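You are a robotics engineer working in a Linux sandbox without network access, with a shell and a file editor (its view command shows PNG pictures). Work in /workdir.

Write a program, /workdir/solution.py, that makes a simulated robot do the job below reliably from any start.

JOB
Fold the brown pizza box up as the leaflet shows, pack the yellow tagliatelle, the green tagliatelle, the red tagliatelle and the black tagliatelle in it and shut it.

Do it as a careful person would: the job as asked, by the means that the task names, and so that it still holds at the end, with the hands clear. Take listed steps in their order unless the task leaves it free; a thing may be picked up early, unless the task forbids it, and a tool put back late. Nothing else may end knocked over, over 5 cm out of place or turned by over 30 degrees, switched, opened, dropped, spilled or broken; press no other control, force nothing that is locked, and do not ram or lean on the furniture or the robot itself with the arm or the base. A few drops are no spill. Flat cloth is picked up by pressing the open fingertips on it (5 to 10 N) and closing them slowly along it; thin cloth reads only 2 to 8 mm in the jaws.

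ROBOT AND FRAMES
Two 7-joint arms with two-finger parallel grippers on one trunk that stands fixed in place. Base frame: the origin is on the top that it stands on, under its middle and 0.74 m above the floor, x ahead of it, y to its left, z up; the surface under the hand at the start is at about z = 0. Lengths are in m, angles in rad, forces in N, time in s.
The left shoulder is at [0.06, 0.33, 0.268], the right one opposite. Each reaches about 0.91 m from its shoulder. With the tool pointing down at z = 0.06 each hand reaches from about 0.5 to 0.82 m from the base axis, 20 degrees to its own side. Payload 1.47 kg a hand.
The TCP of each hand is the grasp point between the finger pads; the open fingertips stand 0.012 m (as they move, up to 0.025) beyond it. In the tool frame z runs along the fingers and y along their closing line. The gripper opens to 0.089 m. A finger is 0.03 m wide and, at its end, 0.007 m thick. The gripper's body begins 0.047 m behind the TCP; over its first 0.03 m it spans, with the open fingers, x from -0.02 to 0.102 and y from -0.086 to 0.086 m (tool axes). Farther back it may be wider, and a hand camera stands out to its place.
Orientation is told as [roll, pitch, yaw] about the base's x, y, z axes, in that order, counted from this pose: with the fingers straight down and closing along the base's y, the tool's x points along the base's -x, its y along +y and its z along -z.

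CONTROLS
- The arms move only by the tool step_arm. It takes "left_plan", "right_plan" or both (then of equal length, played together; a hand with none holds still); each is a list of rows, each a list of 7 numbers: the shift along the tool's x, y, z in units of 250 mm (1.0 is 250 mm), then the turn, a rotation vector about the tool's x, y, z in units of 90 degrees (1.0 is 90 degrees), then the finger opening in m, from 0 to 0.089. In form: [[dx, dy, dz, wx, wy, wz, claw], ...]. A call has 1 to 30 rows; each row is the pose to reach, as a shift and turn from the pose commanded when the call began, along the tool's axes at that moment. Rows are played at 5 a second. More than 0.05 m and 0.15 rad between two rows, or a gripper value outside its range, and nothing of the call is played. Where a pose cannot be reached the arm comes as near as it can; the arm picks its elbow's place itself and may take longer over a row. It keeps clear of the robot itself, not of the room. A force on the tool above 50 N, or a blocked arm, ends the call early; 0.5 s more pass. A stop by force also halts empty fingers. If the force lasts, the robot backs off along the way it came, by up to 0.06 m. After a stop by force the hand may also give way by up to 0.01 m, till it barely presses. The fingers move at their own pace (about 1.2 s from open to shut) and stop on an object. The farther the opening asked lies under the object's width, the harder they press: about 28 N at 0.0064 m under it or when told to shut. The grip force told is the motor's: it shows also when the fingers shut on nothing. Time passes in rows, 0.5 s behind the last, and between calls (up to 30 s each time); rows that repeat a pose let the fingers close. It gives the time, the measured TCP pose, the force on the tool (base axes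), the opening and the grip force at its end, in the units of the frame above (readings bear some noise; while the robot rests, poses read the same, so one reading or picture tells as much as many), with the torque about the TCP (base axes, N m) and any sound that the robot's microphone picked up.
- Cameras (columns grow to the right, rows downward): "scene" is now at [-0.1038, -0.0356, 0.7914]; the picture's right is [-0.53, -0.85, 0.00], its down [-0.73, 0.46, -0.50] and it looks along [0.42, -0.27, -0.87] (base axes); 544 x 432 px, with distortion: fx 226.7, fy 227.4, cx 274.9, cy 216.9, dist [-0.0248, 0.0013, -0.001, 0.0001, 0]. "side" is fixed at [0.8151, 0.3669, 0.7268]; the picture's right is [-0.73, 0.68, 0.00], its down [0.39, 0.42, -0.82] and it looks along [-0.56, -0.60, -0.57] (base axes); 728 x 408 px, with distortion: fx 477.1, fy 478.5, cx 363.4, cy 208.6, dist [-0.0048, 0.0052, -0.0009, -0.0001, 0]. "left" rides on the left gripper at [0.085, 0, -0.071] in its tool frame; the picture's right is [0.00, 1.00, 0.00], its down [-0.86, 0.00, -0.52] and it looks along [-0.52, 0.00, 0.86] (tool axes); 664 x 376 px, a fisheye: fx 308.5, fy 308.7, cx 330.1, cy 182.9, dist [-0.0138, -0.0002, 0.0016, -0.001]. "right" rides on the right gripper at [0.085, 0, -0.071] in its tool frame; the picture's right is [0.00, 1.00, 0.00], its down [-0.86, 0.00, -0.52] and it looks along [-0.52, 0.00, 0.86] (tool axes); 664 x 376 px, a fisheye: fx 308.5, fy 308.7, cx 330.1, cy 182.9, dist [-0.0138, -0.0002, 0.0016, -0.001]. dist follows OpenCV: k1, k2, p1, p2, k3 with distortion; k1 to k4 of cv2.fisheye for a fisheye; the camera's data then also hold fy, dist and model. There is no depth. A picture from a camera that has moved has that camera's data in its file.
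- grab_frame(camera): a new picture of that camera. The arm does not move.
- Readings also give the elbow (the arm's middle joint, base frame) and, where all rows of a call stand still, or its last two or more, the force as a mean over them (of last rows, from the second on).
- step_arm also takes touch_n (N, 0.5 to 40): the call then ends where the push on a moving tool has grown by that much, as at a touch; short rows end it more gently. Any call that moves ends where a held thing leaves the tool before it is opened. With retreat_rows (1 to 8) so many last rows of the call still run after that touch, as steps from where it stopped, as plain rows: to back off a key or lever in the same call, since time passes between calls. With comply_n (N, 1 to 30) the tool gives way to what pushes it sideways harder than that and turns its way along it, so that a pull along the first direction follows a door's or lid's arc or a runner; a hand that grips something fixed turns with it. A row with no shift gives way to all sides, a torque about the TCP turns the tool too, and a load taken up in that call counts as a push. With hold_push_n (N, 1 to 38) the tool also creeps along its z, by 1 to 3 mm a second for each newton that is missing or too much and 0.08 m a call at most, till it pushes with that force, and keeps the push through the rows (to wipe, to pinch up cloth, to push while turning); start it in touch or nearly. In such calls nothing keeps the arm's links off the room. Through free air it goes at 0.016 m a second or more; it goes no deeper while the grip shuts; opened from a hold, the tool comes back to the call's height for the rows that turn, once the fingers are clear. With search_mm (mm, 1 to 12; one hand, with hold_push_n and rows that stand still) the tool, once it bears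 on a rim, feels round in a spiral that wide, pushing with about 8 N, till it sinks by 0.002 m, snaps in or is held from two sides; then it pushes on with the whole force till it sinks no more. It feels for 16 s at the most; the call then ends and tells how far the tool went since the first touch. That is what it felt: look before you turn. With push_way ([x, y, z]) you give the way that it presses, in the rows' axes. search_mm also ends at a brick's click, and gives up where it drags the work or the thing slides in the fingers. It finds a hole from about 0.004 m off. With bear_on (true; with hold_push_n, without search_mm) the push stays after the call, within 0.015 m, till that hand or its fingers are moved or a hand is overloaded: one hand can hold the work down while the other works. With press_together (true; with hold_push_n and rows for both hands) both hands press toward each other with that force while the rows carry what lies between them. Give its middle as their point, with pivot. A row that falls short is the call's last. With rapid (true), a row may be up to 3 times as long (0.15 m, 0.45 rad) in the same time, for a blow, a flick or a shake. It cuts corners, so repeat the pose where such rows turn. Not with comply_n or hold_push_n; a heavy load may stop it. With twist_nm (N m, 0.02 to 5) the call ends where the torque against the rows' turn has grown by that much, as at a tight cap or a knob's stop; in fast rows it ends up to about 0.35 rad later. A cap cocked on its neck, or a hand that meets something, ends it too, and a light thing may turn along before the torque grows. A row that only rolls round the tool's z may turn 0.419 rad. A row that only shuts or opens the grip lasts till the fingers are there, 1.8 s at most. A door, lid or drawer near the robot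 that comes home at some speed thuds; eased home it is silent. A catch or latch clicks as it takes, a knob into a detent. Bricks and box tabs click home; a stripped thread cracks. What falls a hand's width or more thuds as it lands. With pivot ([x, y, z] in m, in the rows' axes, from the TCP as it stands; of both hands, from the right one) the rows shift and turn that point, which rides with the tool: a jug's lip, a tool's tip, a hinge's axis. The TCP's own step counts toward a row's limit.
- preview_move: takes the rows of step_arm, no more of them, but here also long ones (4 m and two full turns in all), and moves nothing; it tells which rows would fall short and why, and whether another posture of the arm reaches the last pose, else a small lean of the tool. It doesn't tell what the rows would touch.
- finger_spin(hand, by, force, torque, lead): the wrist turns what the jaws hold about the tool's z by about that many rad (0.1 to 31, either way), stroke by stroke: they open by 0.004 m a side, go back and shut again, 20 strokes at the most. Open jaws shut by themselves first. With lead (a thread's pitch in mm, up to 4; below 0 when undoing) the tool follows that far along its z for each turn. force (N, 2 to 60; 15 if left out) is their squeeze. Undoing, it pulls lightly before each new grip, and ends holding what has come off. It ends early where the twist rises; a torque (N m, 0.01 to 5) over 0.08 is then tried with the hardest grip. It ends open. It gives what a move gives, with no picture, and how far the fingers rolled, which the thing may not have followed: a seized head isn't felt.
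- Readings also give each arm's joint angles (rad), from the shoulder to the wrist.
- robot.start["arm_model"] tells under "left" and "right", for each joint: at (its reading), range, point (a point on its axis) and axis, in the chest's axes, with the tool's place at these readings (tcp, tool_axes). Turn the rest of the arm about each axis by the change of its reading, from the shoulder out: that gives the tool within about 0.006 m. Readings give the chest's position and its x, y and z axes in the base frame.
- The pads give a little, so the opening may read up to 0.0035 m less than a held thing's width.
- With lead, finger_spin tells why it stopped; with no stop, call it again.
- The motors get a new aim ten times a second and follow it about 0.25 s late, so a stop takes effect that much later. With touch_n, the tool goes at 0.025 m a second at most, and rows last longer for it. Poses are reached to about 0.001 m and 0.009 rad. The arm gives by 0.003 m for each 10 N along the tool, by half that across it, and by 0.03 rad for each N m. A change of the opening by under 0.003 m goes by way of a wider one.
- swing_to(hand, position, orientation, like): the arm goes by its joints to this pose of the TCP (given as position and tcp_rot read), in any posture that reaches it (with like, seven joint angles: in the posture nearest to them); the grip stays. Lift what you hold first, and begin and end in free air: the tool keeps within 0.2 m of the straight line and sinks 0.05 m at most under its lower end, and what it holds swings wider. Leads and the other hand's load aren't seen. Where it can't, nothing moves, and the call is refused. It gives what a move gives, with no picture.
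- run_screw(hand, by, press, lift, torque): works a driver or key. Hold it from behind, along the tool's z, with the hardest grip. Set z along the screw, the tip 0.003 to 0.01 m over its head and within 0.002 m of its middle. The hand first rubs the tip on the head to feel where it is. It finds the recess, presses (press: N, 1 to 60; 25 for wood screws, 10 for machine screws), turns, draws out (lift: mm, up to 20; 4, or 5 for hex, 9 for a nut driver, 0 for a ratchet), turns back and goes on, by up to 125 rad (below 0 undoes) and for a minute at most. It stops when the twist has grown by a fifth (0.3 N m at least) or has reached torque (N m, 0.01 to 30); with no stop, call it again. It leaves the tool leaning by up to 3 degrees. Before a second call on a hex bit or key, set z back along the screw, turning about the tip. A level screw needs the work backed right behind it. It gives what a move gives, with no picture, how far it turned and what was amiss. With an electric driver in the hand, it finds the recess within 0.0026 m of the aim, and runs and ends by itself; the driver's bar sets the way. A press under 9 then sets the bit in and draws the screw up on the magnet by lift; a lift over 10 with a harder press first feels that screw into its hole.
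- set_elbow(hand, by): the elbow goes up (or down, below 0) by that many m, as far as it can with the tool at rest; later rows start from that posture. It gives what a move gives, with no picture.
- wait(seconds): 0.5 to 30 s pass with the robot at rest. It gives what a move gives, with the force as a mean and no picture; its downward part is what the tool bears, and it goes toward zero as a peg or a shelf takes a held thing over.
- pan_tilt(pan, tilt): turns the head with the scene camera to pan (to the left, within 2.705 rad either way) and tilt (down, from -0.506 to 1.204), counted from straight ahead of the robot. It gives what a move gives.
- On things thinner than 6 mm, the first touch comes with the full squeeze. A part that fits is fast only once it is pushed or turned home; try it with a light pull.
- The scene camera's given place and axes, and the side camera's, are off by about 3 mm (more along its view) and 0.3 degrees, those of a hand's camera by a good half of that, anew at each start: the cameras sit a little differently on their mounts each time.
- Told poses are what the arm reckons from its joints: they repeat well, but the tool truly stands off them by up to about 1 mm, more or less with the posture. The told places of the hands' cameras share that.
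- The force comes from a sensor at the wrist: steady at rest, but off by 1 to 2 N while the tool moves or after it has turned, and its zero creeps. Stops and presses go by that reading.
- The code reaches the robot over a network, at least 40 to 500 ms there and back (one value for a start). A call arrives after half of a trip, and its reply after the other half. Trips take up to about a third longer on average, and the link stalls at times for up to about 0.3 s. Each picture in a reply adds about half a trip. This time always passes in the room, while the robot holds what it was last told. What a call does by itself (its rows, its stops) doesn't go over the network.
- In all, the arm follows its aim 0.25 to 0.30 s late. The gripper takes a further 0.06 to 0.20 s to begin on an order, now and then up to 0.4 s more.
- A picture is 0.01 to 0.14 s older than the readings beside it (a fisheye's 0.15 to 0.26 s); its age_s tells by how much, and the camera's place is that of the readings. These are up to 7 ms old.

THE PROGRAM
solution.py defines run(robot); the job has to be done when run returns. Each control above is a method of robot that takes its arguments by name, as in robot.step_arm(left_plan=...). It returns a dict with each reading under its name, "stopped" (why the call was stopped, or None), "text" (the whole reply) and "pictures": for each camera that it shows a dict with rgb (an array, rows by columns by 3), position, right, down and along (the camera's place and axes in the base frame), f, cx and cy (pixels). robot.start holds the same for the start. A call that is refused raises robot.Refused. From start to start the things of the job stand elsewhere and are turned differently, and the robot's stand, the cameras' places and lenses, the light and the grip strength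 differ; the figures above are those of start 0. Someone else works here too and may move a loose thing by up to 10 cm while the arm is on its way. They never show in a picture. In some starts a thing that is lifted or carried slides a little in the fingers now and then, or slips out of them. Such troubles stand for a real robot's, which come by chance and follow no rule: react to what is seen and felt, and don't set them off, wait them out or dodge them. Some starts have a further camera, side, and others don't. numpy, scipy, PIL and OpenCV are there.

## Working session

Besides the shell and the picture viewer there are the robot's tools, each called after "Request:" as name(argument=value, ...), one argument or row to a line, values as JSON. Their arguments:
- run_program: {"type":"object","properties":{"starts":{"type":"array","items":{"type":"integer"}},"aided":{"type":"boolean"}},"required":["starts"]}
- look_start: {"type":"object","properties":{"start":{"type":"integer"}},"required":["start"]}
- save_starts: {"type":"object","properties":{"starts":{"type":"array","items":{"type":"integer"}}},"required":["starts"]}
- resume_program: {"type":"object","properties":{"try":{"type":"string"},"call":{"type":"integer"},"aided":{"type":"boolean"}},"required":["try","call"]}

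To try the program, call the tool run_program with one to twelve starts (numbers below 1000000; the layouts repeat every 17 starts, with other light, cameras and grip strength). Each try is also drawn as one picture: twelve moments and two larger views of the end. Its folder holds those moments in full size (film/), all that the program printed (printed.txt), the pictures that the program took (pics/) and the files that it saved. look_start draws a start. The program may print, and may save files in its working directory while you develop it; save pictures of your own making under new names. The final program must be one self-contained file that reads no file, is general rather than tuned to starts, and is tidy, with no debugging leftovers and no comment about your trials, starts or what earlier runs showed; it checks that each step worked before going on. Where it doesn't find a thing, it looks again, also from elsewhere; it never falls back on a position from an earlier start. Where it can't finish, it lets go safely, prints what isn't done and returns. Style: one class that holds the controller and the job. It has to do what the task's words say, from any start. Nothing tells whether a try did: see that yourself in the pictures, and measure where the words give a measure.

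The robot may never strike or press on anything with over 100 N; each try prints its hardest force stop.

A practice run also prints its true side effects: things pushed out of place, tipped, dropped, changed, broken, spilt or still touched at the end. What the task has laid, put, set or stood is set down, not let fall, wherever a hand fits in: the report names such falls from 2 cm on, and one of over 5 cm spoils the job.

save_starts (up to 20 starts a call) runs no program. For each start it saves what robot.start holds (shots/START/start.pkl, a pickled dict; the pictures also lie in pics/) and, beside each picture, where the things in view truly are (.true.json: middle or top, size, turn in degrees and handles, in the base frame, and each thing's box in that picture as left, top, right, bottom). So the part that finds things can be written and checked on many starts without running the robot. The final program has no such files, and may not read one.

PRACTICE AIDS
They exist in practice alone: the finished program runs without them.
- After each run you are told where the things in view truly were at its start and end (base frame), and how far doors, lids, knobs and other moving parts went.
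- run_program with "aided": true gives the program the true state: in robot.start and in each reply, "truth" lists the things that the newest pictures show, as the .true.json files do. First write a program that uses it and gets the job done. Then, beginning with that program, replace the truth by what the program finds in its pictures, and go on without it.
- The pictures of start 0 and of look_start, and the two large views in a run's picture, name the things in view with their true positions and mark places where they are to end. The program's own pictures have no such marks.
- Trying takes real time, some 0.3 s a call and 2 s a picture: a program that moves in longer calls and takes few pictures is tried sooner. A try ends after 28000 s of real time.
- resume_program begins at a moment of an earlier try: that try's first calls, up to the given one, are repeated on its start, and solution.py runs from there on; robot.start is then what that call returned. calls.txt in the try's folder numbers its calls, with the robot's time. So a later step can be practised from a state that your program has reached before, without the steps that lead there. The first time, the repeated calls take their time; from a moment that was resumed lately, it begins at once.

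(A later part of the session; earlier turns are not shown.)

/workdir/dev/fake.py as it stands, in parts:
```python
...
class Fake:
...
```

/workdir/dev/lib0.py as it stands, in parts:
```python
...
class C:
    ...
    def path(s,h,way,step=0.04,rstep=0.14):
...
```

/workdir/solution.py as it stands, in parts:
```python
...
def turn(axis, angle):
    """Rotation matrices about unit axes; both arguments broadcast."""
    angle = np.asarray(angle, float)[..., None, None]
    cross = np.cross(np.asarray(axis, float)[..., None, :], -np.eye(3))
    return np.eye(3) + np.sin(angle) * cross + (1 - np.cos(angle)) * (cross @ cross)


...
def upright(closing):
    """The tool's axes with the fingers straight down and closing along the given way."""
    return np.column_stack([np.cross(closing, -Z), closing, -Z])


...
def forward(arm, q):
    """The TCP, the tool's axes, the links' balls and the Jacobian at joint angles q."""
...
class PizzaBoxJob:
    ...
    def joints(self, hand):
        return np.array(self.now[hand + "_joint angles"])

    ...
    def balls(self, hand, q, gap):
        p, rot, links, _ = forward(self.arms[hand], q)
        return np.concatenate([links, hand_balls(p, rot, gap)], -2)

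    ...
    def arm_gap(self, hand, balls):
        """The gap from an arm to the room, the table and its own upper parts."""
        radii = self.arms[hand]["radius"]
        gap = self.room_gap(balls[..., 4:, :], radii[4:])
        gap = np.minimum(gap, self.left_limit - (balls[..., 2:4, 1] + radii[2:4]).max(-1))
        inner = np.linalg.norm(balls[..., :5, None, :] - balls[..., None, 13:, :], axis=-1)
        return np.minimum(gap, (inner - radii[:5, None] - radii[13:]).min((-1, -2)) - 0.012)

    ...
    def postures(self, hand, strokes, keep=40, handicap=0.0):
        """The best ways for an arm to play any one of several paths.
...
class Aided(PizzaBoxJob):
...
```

```bash
cd /workdir && cat > /tmp/t3.py <<'E'
import sys; sys.path.insert(0,'/workdir/dev')
from fake import *
ns={}; exec(compile(open('/workdir/solution.py').read(),'/workdir/solution.py','exec'),ns); globals().update({k:v for k,v in ns.items() if k[0]!='_'})
j=Aided(Fake(2,ns),(1.51,-0.165,-94)); j.left_limit=2
a=j.arms['left']; print(a['point'],a['range'].T,a['tcp'])
rng=np.random.default_rng(0); S=[]
for i in range(1500):
    r=rng.uniform(0.1,0.85); b=rng.uniform(-0.8,0.3)
    p=np.array([0.06+r*np.cos(b),0.33+r*np.sin(b),rng.uniform(0.02,0.1)])
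    d=rng.uniform(0,6.28); R=turn([np.cos(d),np.sin(d),0],rng.uniform(0,0.8))@upright(turn(Z,rng.uniform(0,6.28))@X)
    S.append([(p,R,0.0)])
best=np.full(len(S),4.0)
for k in range(0,1500,100):
    for c,w,q,_ in j.postures('left',S[k:k+100],keep=10000): best[k+w]=min(best[k+w],c-0.15*np.abs(q-j.joints('left')).max())
P=np.array([s[0][0] for s in S]);R=np.array([s[0][1] for s in S])
for L in (0.2,0.27,0.33):
    F=P-L*R[:,:,2]-a['point'][0]; r=np.hypot(F[:,0],F[:,1])
    print(L,' '.join('%.2f:%.1f/%.1f'%(lo,*np.percentile(best[(r>lo)&(r<lo+0.03)],[25,75])) for lo in list(np.arange(0.12,0.36,0.03))+list(np.arange(0.62,0.86,0.03))))
q=np.array([[-0.522,-0.368,0.533,2.43,-1.318,0.102,-1.275],[-0.4,-0.335,0.452,2.398,-1.154,0.246,-1.136],[0.633,-0.257,-0.126,2.668,-0.045,0.731,2.25],[0.59,-0.278,-0.138,2.667,-0.052,0.754,2.145]])
j.left_limit=0.49
print(j.arm_gap('left',j.balls('left',q,0.0)),forward(a,q)[0])
E
OMP_NUM_THREADS=1 python /tmp/t3.py
```

```text
[[ 0.06   0.33   0.268]
 [ 0.06   0.33   0.268]
 [ 0.136  0.276  0.546]
 [ 0.169  0.239  0.53 ]
 [ 0.407 -0.015  0.481]
 [ 0.407 -0.015  0.481]
 [ 0.458 -0.071  0.384]] [[-3.054 -2.025 -3.054 -0.052 -3.054 -1.658 -3.054]
 [ 3.054  2.059  3.054  2.95   3.054  3.107  3.054]] [ 0.458 -0.071  0.234]
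0.2 0.12:4.0/4.0 0.15:1.4/4.0 0.18:1.1/1.4 0.21:1.0/1.2 0.24:0.9/1.1 0.27:0.4/0.9 0.30:0.3/0.6 0.33:0.1/0.4 0.62:0.1/4.0 0.65:0.1/4.0 0.68:0.1/4.0 0.71:4.0/4.0 0.74:4.0/4.0 0.77:4.0/4.0 0.80:4.0/4.0 0.83:4.0/4.0
0.27 0.12:4.0/4.0 0.15:1.4/4.0 0.18:1.1/1.3 0.21:1.0/1.2 0.24:0.9/1.2 0.27:0.7/0.9 0.30:0.3/0.5 0.33:0.1/0.3 0.62:0.1/4.0 0.65:0.1/4.0 0.68:0.1/4.0 0.71:4.0/4.0 0.74:4.0/4.0 0.77:4.0/4.0 0.80:4.0/4.0 0.83:4.0/4.0
0.33 0.12:4.0/4.0 0.15:1.4/4.0 0.18:1.1/1.4 0.21:1.0/1.2 0.24:0.9/1.2 0.27:0.7/1.0 0.30:0.3/0.7 0.33:0.1/0.4 0.62:0.1/4.0 0.65:0.1/4.0 0.68:0.1/4.0 0.71:1.4/4.0 0.74:4.0/4.0 0.77:4.0/4.0 0.80:4.0/4.0 0.83:4.0/4.0
[0.071 0.071 0.05  0.045] [[0.576 0.279 0.324]
 [0.583 0.292 0.333]
 [0.355 0.164 0.114]
 [0.362 0.182 0.12 ]]
```

```bash
cd /workdir; ls; ls dev src; wc -l src/*.py dev/*.py; cat src/a_head.py src/b_kin.py
```

```text
comp.txt
dev
pics
runs
shots
solution.py
src
start0
dev:
aid.py
d_act_old.py
d_act_v2.py
e1.py
e2.py
e3.py
e4.py
e5.py
e6.py
e7.py
fake.py
fitc.py
kin.py
last.sh
lib0.py
mk.sh
model.py
mont.py
ov.py
src_v3
t1.py
t2.py
t3.py
t4.py
t5.py
t6.py
t7.py
vis.py
x1.py
x2.py
x3.py
x4.py

src:
a_head.py
b_kin.py
c_core.py
d_act.py
   188 src/a_head.py
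    80 src/b_kin.py
   271 src/c_core.py
   491 src/d_act.py
    51 dev/aid.py
   171 dev/d_act_old.py
   289 dev/d_act_v2.py
    15 dev/e1.py
    23 dev/e2.py
    31 dev/e3.py
    25 dev/e4.py
    19 dev/e5.py
    35 dev/e6.py
     8 dev/e7.py
    27 dev/fake.py
    17 dev/fitc.py
    64 dev/kin.py
    79 dev/lib0.py
     1 dev/model.py
    14 dev/mont.py
    20 dev/ov.py
    18 dev/t1.py
    42 dev/t2.py
    16 dev/t3.py
    14 dev/t4.py
    13 dev/t5.py
    15 dev/t6.py
    21 dev/t7.py
    34 dev/vis.py
     7 dev/x1.py
    12 dev/x2.py
    28 dev/x3.py
     5 dev/x4.py
  2144 total
"""Folds a pizza box from its flat blank, packs four pasta nests in it and shuts it."""
import itertools
import re

import cv2
import numpy as np
from scipy.spatial.transform import Rotation

HANDS = ("left", "right")
OTHER = {"left": "right", "right": "left"}
X, Y, Z = np.eye(3)
TOOL_DOWN = np.diag([-1.0, 1.0, -1.0])
WIDE = 0.0888
CARD = 0.003
HOLD_FORCE = 38
DWELL = 7
WALL_HEIGHT = 0.0565
OVERFOLD = {"side": 154, "wing": 168, "flap": 175}
ELBOW_LIMIT = 2.95
LEAFLET = (0.42, 0.193, 0.265)
LEAFLET_LEAN = np.radians(30)


def mirrored(points):
    return [(-x, y) for x, y in reversed(points)]


def symmetric(points):
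    return points + mirrored(points)


def blank_panels():
    """The blank, lying flat: name -> (parent, point on the crease, way outward, outline).

    The box frame has its origin under the middle of the base, y toward the lid and z up.
    """
    side = [(91.6, -93.2), (144.6, -93.2), (144.6, 93.2), (91.6, 93.2)]
    back_ear = [(94, 93.2), (142, 93.2), (142, 139), (129, 152), (94, 152)]
    front_ear = [(x, -y) for x, y in reversed(back_ear)]
    wing = [(86.9, 155), (103, 159), (117, 170), (127, 187), (131, 205), (131, 306), (86.9, 324)]
    inner = [(33, -206), (33, -209), (68, -209), (68, -206), (87, -206), (87, -156.7)]
    panels = {
        "base": (None, (0, 0), X, symmetric([(91.6, -96.5), (91.6, 96.5)])),
        "front wall": ("base", (0, -96.5), -Y, symmetric([(91.6, -150.1), (91.6, -96.5)])),
        "wall top": ("front wall", (0, -150.1), -Y, symmetric([(87, -156.7), (87, -150.1)])),
        "inner wall": ("wall top", (0, -156.7), -Y, symmetric(inner)),
        "back wall": ("base", (0, 96.5), Y, symmetric([(91.6, 96.5), (91.6, 149.7)])),
        "lid": ("back wall", (0, 149.7), Y, symmetric([(86.9, 149.7), (86.9, 333)])),
        "lid flap": ("lid", (0, 333), Y, symmetric([(82, 333), (70, 377)])),
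    }
    for name, sign, flip in (("right", 1, list), ("left", -1, mirrored)):
        panels[name + " side"] = ("base", (sign * 91.6, 0), sign * X, flip(side))
        panels[name + " front ear"] = (name + " side", (sign * 118, -93.2), -Y, flip(front_ear))
        panels[name + " back ear"] = (name + " side", (sign * 118, 93.2), Y, flip(back_ear))
        panels[name + " lid wing"] = ("lid", (sign * 86.9, 255), sign * X, flip(wing))

    def metres(points):
        points = np.array(points, float) / 1000
        return np.concatenate([points, np.full(points.shape[:-1] + (1,), CARD / 2)], -1)

    return {name: (parent, metres(crease), out, metres(outline))
            for name, (parent, crease, out, outline) in panels.items()}


PANELS = blank_panels()

# The robot's fixed parts as capsules: both ends and the radius.
TRUNK = [((0, 0, 0), (0, 0, 0.01), 0.055), ((-0.08, 0, 0.08), (0.06, 0, 0.08), 0.03),
         ((0, 0, 0.1), (-0.1, 0, 0.75), 0.028), ((-0.1, -0.03, 0.78), (-0.1, 0.03, 0.78), 0.07)]


def unit(v):
    v = np.asarray(v, float)
    return v / np.linalg.norm(v, axis=-1, keepdims=True)


def dot(a, b):
    return np.sum(a * b, -1)


def apply(rot, v):
    return (rot @ np.asarray(v, float)[..., None])[..., 0]


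def inverse(rot):
    return np.swapaxes(rot, -1, -2)


def wrap(angle):
    return (angle + np.pi) % (2 * np.pi) - np.pi


def turn(axis, angle):
    """Rotation matrices about unit axes; both arguments broadcast."""
    angle = np.asarray(angle, float)[..., None, None]
    cross = np.cross(np.asarray(axis, float)[..., None, :], -np.eye(3))
    return np.eye(3) + np.sin(angle) * cross + (1 - np.cos(angle)) * (cross @ cross)


def angle_about(axis, a, b):
    return np.arctan2(dot(axis, np.cross(a, b)), dot(a, b) - dot(a, axis) * dot(b, axis))


def turns_meeting(axis, v, w, value):
    """Both angles t for which turn(axis, t) @ v has the given dot product with w (nan if none)."""
    along = dot(axis, v) * dot(axis, w)
    a, b = dot(v, w) - along, dot(np.cross(axis, v), w)
    with np.errstate(invalid="ignore", divide="ignore"):
        spread = np.arccos((value - along) / np.hypot(a, b))
    return np.arctan2(b, a) + np.stack([spread, -spread])


def upright(closing):
    """The tool's axes with the fingers straight down and closing along the given way."""
    return np.column_stack([np.cross(closing, -Z), closing, -Z])


def fingertip(gap):
    """How far the fingertips stand beyond the TCP at this opening."""
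    return np.interp(gap, [0, 0.02, 0.04, 0.06, 0.075, 0.089], [0.0242, 0.025, 0.0239, 0.0208, 0.017, 0.012])


def tip_pose(point, rot, gap, finger=0):
    """The pose (TCP, axes, opening) that puts a fingertip's pad side, or the middle of both, at a point."""
    return np.asarray(point, float) - rot @ [0, finger * gap / 2, fingertip(gap)], rot, gap


def raised(pose, by):
    return pose[0] + by * Z, pose[1], pose[2]


def placed(place, pose):
    """A pose given in the box frame, for the box at place (x, y, yaw)."""
    rot = turn(Z, place[2])
    return rot @ pose[0] + [place[0], place[1], 0], rot @ pose[1], pose[2]


def between(poses, step, turn_step):
    """The poses that follow the first one, filled in so that no step is longer than given."""
    out = []
    for (p0, r0, _), (p1, r1, gap) in zip(poses, poses[1:]):
        spin = Rotation.from_matrix(r0.T @ r1).as_rotvec()
        count = max(1, int(np.ceil(max(np.linalg.norm(p1 - p0) / step, np.linalg.norm(spin) / turn_step) - 1e-6)))
        for share in np.arange(1, count + 1) / count:
            out.append((p0 + (p1 - p0) * share, r0 @ Rotation.from_rotvec(spin * share).as_matrix(), gap))
    return out


def panel_frames(place, folds):
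    """Each panel's rotation and shift from the flat blank to the base frame."""
    frames = {}
    for name, (parent, crease, out, _) in PANELS.items():
        if parent is None:
            frames[name] = turn(Z, place[2]), np.array([place[0], place[1], 0.0])
        else:
            rot, shift = frames[parent]
            bend = turn(np.cross(out, Z), np.radians(folds.get(name, 0.0)))
            frames[name] = rot @ bend, shift + rot @ (crease - bend @ crease)
    return frames


def capsule_distance(points, a, b):
    a, span = np.asarray(a, float), np.subtract(b, a)
    share = np.clip((points - a) @ span / (span @ span), 0, 1)
    return np.linalg.norm(points - a - share[..., None] * span, axis=-1)


def crowding(gap):
    """The cost of passing something at this distance."""
    return 2.0 * (np.maximum(0, 0.03 - gap) / 0.03) ** 2


def hand_balls(p, rot, gap):
    """Centres of the balls that cover a hand; their radii are HAND_RADII."""
    gap = np.broadcast_to(gap, p.shape[:-1])[..., None, None]
    local = HAND_BALLS[:, :3] + gap * HAND_BALLS[:, 3:6]
    return p[..., None, :] + local @ inverse(rot)


# Balls over a hand, in the tool frame: centre, its shift for each metre of opening, radius.
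HAND_BALLS = np.array(
    [(0, s * 0.002, 0.010, 0, s * 0.5, -0.12, 0.014) for s in (1, -1)]
    + [(0, s * 0.008, -0.018, 0, s * 0.5, -0.12, 0.019) for s in (1, -1)]
    + [(0, s * 0.034, -0.052, 0, s * 0.37, -0.08, 0.021) for s in (1, -1)]
    + [(0, s * 0.022, -0.082, 0, 0, 0, 0.037) for s in (1, -1)]
    + [(0, 0, z, 0, 0, 0, 0.046) for z in (-0.12, -0.16, -0.2)]
    + [(0.089, 0, -0.08, 0, 0, 0, 0.026), (0.055, 0, -0.1, 0, 0, 0, 0.018)])
HAND_RADII = HAND_BALLS[:, 6]


def read_arm(start, hand):
    """An arm's joint axes at its first posture, and balls that cover its links."""
    model, chest = start["arm_model"][hand], np.array(start["chest position"])
    point, axis = np.array(model["point"]) + chest, unit(model["axis"])
    shoulder, upper, elbow, wrist = point[0], point[2], point[3], point[4]
    forearm = wrist + axis[4] * dot(elbow - wrist, axis[4])
    flange = point[6] + axis[6] * dot(wrist - point[6], axis[6])
    balls = [(0, shoulder + s * 0.045 * axis[1], 0.055) for s in (1, -1)]
    balls += [(2, shoulder + (upper - shoulder) * s, 0.064) for s in (0.3, 0.5, 0.7, 0.9)]
    balls += [(3, elbow + s * 0.04 * axis[3], 0.056) for s in (1, -1)]
    balls += [(3, forearm + (wrist - forearm) * s, 0.055) for s in (0.1, 0.28, 0.46, 0.64, 0.82)]
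    balls += [(4, wrist + s * 0.035 * axis[5], 0.046) for s in (1, -1)] + [(5, flange, 0.048)]
    u, _, v = np.linalg.svd(np.array(model["tool_axes"]).T)
    link, centre, radius = (np.array(column) for column in zip(*balls))
    limits = np.array(model["range"])
    limits[3, 1] = min(limits[3, 1], ELBOW_LIMIT)
    return {"at": np.array(model["at"]), "range": limits, "point": point, "axis": axis,
            "tcp": np.array(model["tcp"]) + chest, "rot": u @ v, "link": link, "centre": centre,
            "radius": np.r_[radius, HAND_RADII]}


def forward(arm, q):
    """The TCP, the tool's axes, the links' balls and the Jacobian at joint angles q."""
    rot, shift, balls, axes, points = np.eye(3), np.zeros(3), [], [], []
    for j in range(7):
        step = turn(arm["axis"][j], q[..., j] - arm["at"][j])
        shift = shift + apply(rot, arm["point"][j] - step @ arm["point"][j])
        rot = rot @ step
        axes.append(rot @ arm["axis"][j])
        points.append(rot @ arm["point"][j] + shift)
        balls.append(arm["centre"][arm["link"] == j] @ inverse(rot) + shift[..., None, :])
    tcp, axes = rot @ arm["tcp"] + shift, np.stack(axes, -2)
    lever = np.cross(axes, tcp[..., None, :] - np.stack(points, -2))
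    return tcp, rot @ arm["rot"], np.concatenate(balls, -2), inverse(np.concatenate([lever, axes], -1))


def backward(arm, p, rot, last):
    """The four postures that reach a pose with the last joint at a given angle (nan where there is none)."""
    a, shoulder, elbow, wrist = arm["axis"], arm["point"][0], arm["point"][3], arm["point"][4]
    r7 = rot @ arm["rot"].T
    r6 = r7 @ turn(a[6], arm["at"][6] - last)
    reach = p + r7 @ (arm["point"][6] - arm["tcp"]) + r6 @ (wrist - arm["point"][6]) - shoulder
    fore, upper = wrist - elbow, elbow - shoulder
    d4 = turns_meeting(a[3], fore, upper, (dot(reach, reach) - fore @ fore - upper @ upper) / 2)[0]
    r4 = turn(a[3], d4)
    aimed = turn(unit(unit(reach) + unit(upper + r4 @ fore)), np.pi)
    r3 = turn(unit(reach), turns_meeting(unit(reach), aimed @ r4 @ a[4], r6 @ a[5], 0.0)) @ aimed
    d2 = turns_meeting(a[1], a[2], a[0], (r3 @ a[2]) @ a[0])
    r2 = turn(a[1], d2)
    d1 = angle_about(a[0], r2 @ a[2], r3 @ a[2])
    d3 = angle_about(a[2], a[1], inverse(turn(a[0], d1) @ r2) @ r3 @ a[1])
    rest = inverse(r3 @ r4) @ r6
    d5, d6 = angle_about(a[4], a[5], rest @ a[5]), -angle_about(a[5], a[4], inverse(rest) @ a[4])
    q = np.stack(np.broadcast_arrays(d1, d2, d3, d4, d5, d6, last - arm["at"][6]), -1) + arm["at"]
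    middle = arm["range"].mean(1)
    return (wrap(q - middle) + middle).reshape(4, *q.shape[2:])


def follow(arm, q, p, rot):
    """The posture in which the arm arrives at a nearby pose, moving its joints as little as it can."""
    for _ in range(3):
        tcp, now, _, jacobian = forward(arm, q)
        error = np.concatenate([p - tcp, Rotation.from_matrix(rot @ inverse(now)).as_rotvec()], -1)
        square = jacobian @ inverse(jacobian) + 1e-5 * np.eye(6)
        q = q + np.clip(apply(inverse(jacobian), np.linalg.solve(square, error[..., None])[..., 0]), -0.6, 0.6)
    return q


def gaps_between(a, a_radii, b, b_radii):
    """The least gap between each set of balls in a (n, balls, 3) and each in b (m, balls, 3)."""
    flat_a, flat_b = a.reshape(-1, 3).astype("f4"), b.reshape(-1, 3).astype("f4")
    square = dot(flat_a, flat_a)[:, None] + dot(flat_b, flat_b) - 2 * flat_a @ flat_b.T
    gap = np.sqrt(np.maximum(square, 0)).reshape(len(a), -1, len(b), b.shape[1]) - b_radii.astype("f4")
    return (gap.min(3) - a_radii[:, None]).min(1)


def swing_time(path):
    return sum(1 + np.abs(b - a).max() for a, b in zip(path, path[1:]))
```

```bash
cd /workdir; cat src/c_core.py
```

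```text
class PizzaBoxJob:
    """Drives both arms: plans their postures, looks, folds the box, packs it and shuts it."""

    def __init__(self, robot):
        self.robot = robot
        self.now = robot.start
        self.arms = {hand: read_arm(robot.start, hand) for hand in HANDS}
        self.aim = {hand: self.pose(hand) for hand in HANDS}
        self.place = None
        self.folds = {}
        self.leaflet = None
        self.left_limit = 0.49
        self.vias = {}
        self.heard = ""

    # ---- readings and plain moves ----

    def pose(self, hand):
        rot = Rotation.from_euler("xyz", self.now[hand + "_tcp_rot"]).as_matrix() @ TOOL_DOWN
        return np.array(self.now[hand + "_position"]), rot, float(np.clip(self.now[hand + "_opening"], 0, WIDE))

    def joints(self, hand):
        return np.array(self.now[hand + "_joint angles"])

    def force(self, hand):
        return np.array(self.now[hand + "_contact_force"])

    def move(self, hand, poses, step=0.04, turn_step=0.14, carrying=False, **options):
        """Plays a path of poses with one hand; tells whether it ran to its end."""
        path = between([self.aim[hand], *poses], step, turn_step)
        while path:
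            p0, r0, _ = self.aim[hand]
            part = path[:30]
            rows = [[*(r0.T @ (p - p0) / 0.25).tolist(),
                     *(Rotation.from_matrix(r0.T @ rot).as_rotvec() / (np.pi / 2)).tolist(), float(gap)]
                    for p, rot, gap in part]
            self.now = self.robot.step_arm(**{hand + "_plan": rows}, **options)
            self.heard += self.now["text"]
            stopped = self.now["stopped"] or ""
            if not stopped and "out of reach" not in self.now["text"]:
                self.aim[hand], path = part[-1], path[30:]
                continue
            row = re.search(r"row (\d+)", stopped)
            row = min(int(row[1]), len(part)) if row else len(part)
            self.aim[hand] = (*self.pose(hand)[:2], part[row - 1][2])
            if carrying or "left the tool" not in stopped:
                return False
            path = between([self.aim[hand], *path[row - 1:]], step * 1.01, turn_step * 1.01)
        return True

    def grip(self, hand, gap):
        return self.move(hand, [(*self.aim[hand][:2], gap)])

    def swing(self, hand, q, halvings=3):
        """Takes an arm to a posture by its joints, in shorter stretches where the robot refuses a long one."""
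        p, rot = forward(self.arms[hand], q)[:2]
        angles = Rotation.from_matrix(rot @ TOOL_DOWN).as_euler("xyz")
        try:
            self.now = self.robot.swing_to(hand=hand, position=p.tolist(), orientation=angles.tolist(), like=q.tolist())
        except self.robot.Refused as why:
            self.log("refused", why, hand, halvings, self.joints(hand), q, self.joints(OTHER[hand]))
            return halvings > 0 and all(self.swing(hand, via, halvings - 1) for via in ((self.joints(hand) + q) / 2, q))
        self.aim[hand] = (*(self.pose(hand)[:2] if self.now["stopped"] else (p, rot)), self.aim[hand][2])
        return not self.now["stopped"]

    # ---- keeping clear ----

    def balls(self, hand, q, gap):
        p, rot, links, _ = forward(self.arms[hand], q)
        return np.concatenate([links, hand_balls(p, rot, gap)], -2)

    def leaflet_distance(self, points):
        x, y, yaw = self.leaflet
        across, deep, high = np.moveaxis((points - [x, y, 0]) @ turn(Z, yaw), -1, 0)
        deep = deep + LEAFLET[1] / 2
        face = high * np.sin(LEAFLET_LEAN) - deep * np.cos(LEAFLET_LEAN)
        out = np.stack([np.abs(across) - LEAFLET[0] / 2, np.maximum(face, -deep),
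                        np.maximum(high - LEAFLET[2], deep - LEAFLET[1])])
        return np.maximum(np.linalg.norm(np.maximum(out[:2], 0), axis=0) + np.minimum(out[:2].max(0), 0), out[2])

    def room_gap(self, points, radii):
        """The gap from each set of balls to the leaflet, the camera mast and the arms' columns."""
        distance = self.leaflet_distance(points)
        for a, b, radius in TRUNK:
            distance = np.minimum(distance, capsule_distance(points, a, b) - radius)
        for arm in self.arms.values():
            shoulder = arm["point"][0]
            distance = np.minimum(distance, capsule_distance(points, shoulder * [1, 1, 0], shoulder) - 0.07)
        return (np.minimum(distance, self.left_limit - points[..., 1]) - radii).min(-1)

    def arm_gap(self, hand, balls):
        """The gap from an arm to the room, the table and its own upper parts."""
        radii = self.arms[hand]["radius"]
        gap = self.room_gap(balls[..., 4:, :], radii[4:])
        gap = np.minimum(gap, self.left_limit - (balls[..., 2:4, 1] + radii[2:4]).max(-1))
        inner = np.linalg.norm(balls[..., :5, None, :] - balls[..., None, 13:, :], axis=-1)
        return np.minimum(gap, (inner - radii[:5, None] - radii[13:]).min((-1, -2)) - 0.012)

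    def box_gap(self, points, radii, place=None):
        """The gap from each set of balls to the table and to the panels that stand up."""
        distance = points[..., 2]
        for name, (rot, shift) in panel_frames(self.place if place is None else place, self.folds).items():
            outline = PANELS[name][3]
            if (outline @ rot.T + shift)[:, 2].max() > 0.015:
                local = (points - shift) @ rot
                outside = local - np.clip(local, outline.min(0), outline.max(0))
                distance = np.minimum(distance, np.linalg.norm(outside, axis=-1))
        return (distance - radii).min(-1)

    def postures(self, hand, strokes, keep=40, handicap=0.0):
        """The best ways for an arm to play any one of several paths.

        Gives their costs, which path each plays, its first posture and the balls that it sweeps.
        """
        arm = self.arms[hand]
        keys = np.unique(np.linspace(0, len(strokes[0]) - 1, 7).round().astype(int))
        p, rot, gap = (np.array([[stroke[k][i] for k in keys] for stroke in strokes]) for i in range(3))
        able = np.flatnonzero(self.room_gap(hand_balls(p, rot, gap), HAND_RADII).min(1) > 0)
        q = backward(arm, p[able, 0, None], rot[able, 0, None], np.linspace(-2.85, 2.85, 20))
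        which = np.broadcast_to(able[:, None], q.shape[:-1]).ravel()
        q = q.reshape(-1, 7)
        good = (self.joint_room(hand, q) > 0.1) & (np.abs(q[:, 1]) < 1.25) & (np.abs(q[:, 2]) < 1.9)
        which, path = which[good], [q[good]]
        if not len(which):
            return []
        for k in range(1, len(keys)):
            path.append(follow(arm, path[-1], p[which, k], rot[which, k]))
        path = np.stack(path, 1)
        tcp, axes, links, _ = forward(arm, path)
        balls = np.concatenate([links, hand_balls(tcp, axes, gap[which])], -2)
        clear, room = self.arm_gap(hand, balls).min(1), self.joint_room(hand, path).min(1)
        good = (clear > 0) & (room > 0.08) & (np.linalg.norm(tcp - p[which], axis=-1).max(1) < 0.002)
        cost = (crowding(clear) + 4 * np.maximum(0, 0.25 - room) + 0.15 * np.abs(np.diff(path, axis=1)).max(2).sum(1)
                + 0.15 * np.abs(path[:, 0] - self.joints(hand)).max(1) + 0.3 * np.abs(np.sin(path[:, :, 4])).mean(1)
                + 0.8 * (np.cos(path[:, 0, 4]) < 0) + 0.15 * path[:, 0, 2] ** 2 + np.broadcast_to(handicap, len(strokes))[which])
        order = np.flatnonzero(good)[np.argsort(cost[good])]
        rank = np.array([np.sum(which[order[:i]] == which[k]) for i, k in enumerate(order)], int)
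        order = order[np.argsort(cost[order] + 0.15 * rank)][:keep]
        return [(cost[k], which[k], path[k, 0], balls[k].reshape(-1, 3)) for k in order]

    def joint_room(self, hand, q):
        low, high = self.arms[hand]["range"].T
        return np.minimum(q - low, high - q).min(-1)

    def pair_gaps(self, hand, ways, other_ways):
        a, b = (np.array([way[3] for way in group]) for group in (ways, other_ways))
        a_radii, b_radii = (np.resize(self.arms[h]["radius"], balls.shape[1]) for h, balls in ((hand, a), (OTHER[hand], b)))
        return gaps_between(a, a_radii, b, b_radii)

    def posture_gap(self, hand, q, other):
        """The gap from an arm in each posture q to everything, while the other arm stands at other."""
        balls, radii = self.balls(hand, q, self.aim[hand][2]), self.arms[hand]["radius"]
        others = self.balls(OTHER[hand], other, self.aim[OTHER[hand]][2])
        apart = gaps_between(balls.reshape(-1, len(radii), 3), radii, others[None], self.arms[OTHER[hand]]["radius"])
        gap = np.minimum(self.arm_gap(hand, balls), self.box_gap(balls, radii) - 0.005)
        return np.minimum(gap, apart.reshape(gap.shape))

    def can_swing(self, hand, start, end, other):
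        """Tells for pairs of postures whether the joints may go straight from one to the other."""
        start, end = np.broadcast_arrays(np.atleast_2d(start), np.atleast_2d(end))
        share = np.linspace(0, 1, 16)
        q = start[:, None] + (end - start)[:, None] * share[:, None]
        gap, tcp = self.posture_gap(hand, q, other), forward(self.arms[hand], q)[0]
        allowed = np.minimum(gap[:, :1] + 0.1 * share, gap[:, -1:] + 0.1 * (1 - share)) - 0.002
        stray = np.linalg.norm(tcp - tcp[:, :1] - (tcp[:, -1:] - tcp[:, :1]) * share[:, None], axis=-1).max(1)
        sink = np.minimum(tcp[:, 0, 2], tcp[:, -1, 2]) - tcp[..., 2].min(1)
        return (stray < 0.18) & (sink < 0.04) & (gap >= np.minimum(allowed, 0.015)).all(1)

    def via_postures(self, hand):
        """Postures in free air that a swing may pass through, the most natural ones first."""
        if hand not in self.vias:
            shoulder, rng = self.arms[hand]["point"][0], np.random.default_rng(1)
            inward, strokes = -np.sign(shoulder[1]), []
            for _ in range(110):
                reach, bearing = rng.uniform(0.22, 0.45), inward * rng.uniform(-0.7, 1.3)
                point = shoulder * [1, 1, 0] + [reach * np.cos(bearing), reach * np.sin(bearing), rng.uniform(0.14, 0.38)]
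                strokes.append([(point, turn(Z, rng.uniform(-np.pi, np.pi)) @ TOOL_DOWN, WIDE)])
            q = np.array([way[2] for way in self.postures(hand, strokes, keep=10000)])
            q = q[self.arm_gap(hand, self.balls(hand, q, WIDE)) > 0.025]
            oddness = np.abs(q[:, 2]) + np.abs(q[:, 4])
            chosen, apart = [], np.full(len(q), 10.0)
            for _ in range(120):
                chosen.append(np.argmax(apart / (1 + oddness)))
                apart = np.minimum(apart, np.linalg.norm(q - q[chosen[-1]], axis=1))
            self.vias[hand] = q[chosen]
        return self.vias[hand]

    def route(self, hand, start, end, other, rounds):
        """The postures to swing through from start to end, or None: grows a tree from either end."""
        if np.abs(end - start).max() < 0.01:
            return []
        if self.posture_gap(hand, end, other) < -0.001:
            return None
        if self.can_swing(hand, start, end, other)[0]:
            return [end]
        rng, trees, tried = np.random.default_rng(2), [[[start]], [[end]]], set()
        for attempt in range(rounds):
            for tree in trees:
                tips = np.array([branch[-1] for branch in tree])
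                q = self.via_postures(hand)
                if attempt:
                    roots = rng.integers(len(tips), size=90) * (rng.random(90) < 0.6)
                    q = np.vstack([q[attempt % 2::2], tips[roots] + rng.normal(0, 0.35, (90, 7))])
                q = q[(self.joint_room(hand, q) > 0.1) & (self.posture_gap(hand, q, other) > 0.015)]
                apart = np.abs(q[:, None] - tips).max(2)
                q, apart = q[apart.min(1) > 0], apart[apart.min(1) > 0]
                if len(q):
                    good = self.can_swing(hand, tips[apart.argmin(1)], q, other)
                    tree += [tree[k] + [node] for k, node in zip(apart.argmin(1)[good], q[good])]
            tips = [np.array([branch[-1] for branch in tree]) for tree in trees]
            effort = [np.array([swing_time(branch) for branch in tree]) for tree in trees]
            apart = np.abs(tips[0][:, None] - tips[1]).max(2)
            total = effort[0][:, None] + effort[1] + 2 * apart + (apart > 0)
            pairs = [pair for pair in zip(*np.unravel_index(np.argsort(total, None), total.shape)) if pair not in tried][:120]
            tried.update(pairs)
            if pairs:
                a, b = np.transpose(pairs)
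                for k in np.flatnonzero(self.can_swing(hand, tips[0][a], tips[1][b], other))[:1]:
                    return self.shortened(hand, trees[0][a[k]] + trees[1][b[k]][::-1], other)
        return None

    def shortened(self, hand, path, other):
        out, at = [], 0
        while at < len(path) - 1:
            good = self.can_swing(hand, path[at], path[at + 1:], other)
            good[0] = True
            at += 1 + np.flatnonzero(good)[-1]
            out.append(path[at])
        return out

    def waiting_postures(self, hand, swept):
        """Postures, handiest first, in which an arm is clear of the balls that the other one sweeps."""
        q = np.vstack([self.joints(hand), self.via_postures(hand)])
        balls, radii = self.balls(hand, q, self.aim[hand][2]), self.arms[hand]["radius"]
        gap = gaps_between(balls, radii, swept[None], np.resize(self.arms[OTHER[hand]]["radius"], len(swept)))[:, 0]
        gap[1:] = np.minimum(gap[1:], self.box_gap(balls[1:], radii))
        cost = np.abs(q - q[0]).max(1) - 12 * np.minimum(gap, 0.15)
        cost[1:] += 2 + np.abs(q[1:, 2]) + np.abs(q[1:, 4])
        return q[gap > 0.02][np.argsort(cost[gap > 0.02])]

    def schedule(self, goals):
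        """An order of swings that takes the arms to their goal postures, or None."""
        start = {hand: self.joints(hand) for hand in HANDS}
        direct = [[(hand, goals[hand]), (OTHER[hand], goals[OTHER[hand]])] for hand in HANDS]
        aside = {}
        for hand in HANDS:
            sweep = np.linspace(start[OTHER[hand]], goals[OTHER[hand]], 6)
            aside[hand] = self.waiting_postures(hand, self.balls(OTHER[hand], sweep, WIDE).reshape(-1, 3))[:3]
        one_aside = [[(hand, aside[hand][k]), *order] for k in range(3) for hand, order in zip(HANDS[::-1], direct)
                     if k < len(aside[hand])]
        both_aside = [[first[0], second[0], *order] for first, second in itertools.permutations(one_aside[:2])
                      for order in direct]
        for orders, rounds in ((direct, 1), (one_aside[:2], 1), (one_aside[2:], 1), (direct, 4), (one_aside[:2], 4),
                               (both_aside, 4)):
            found = [swings for swings in (self.swings_for(order, start, rounds) for order in orders) if swings is not None]
            if found:
                return min(found, key=lambda swings: sum(
                    swing_time([start[hand]] + [q for h, q in swings if h == hand]) for hand in HANDS))
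        return None

    def swings_for(self, order, start, rounds):
        at, swings = dict(start), []
        for hand, q in order:
            route = self.route(hand, at[hand], q, at[OTHER[hand]], rounds)
            if route is None:
                return None
            swings += [(hand, via) for via in route]
            at[hand] = q
        return swings
```

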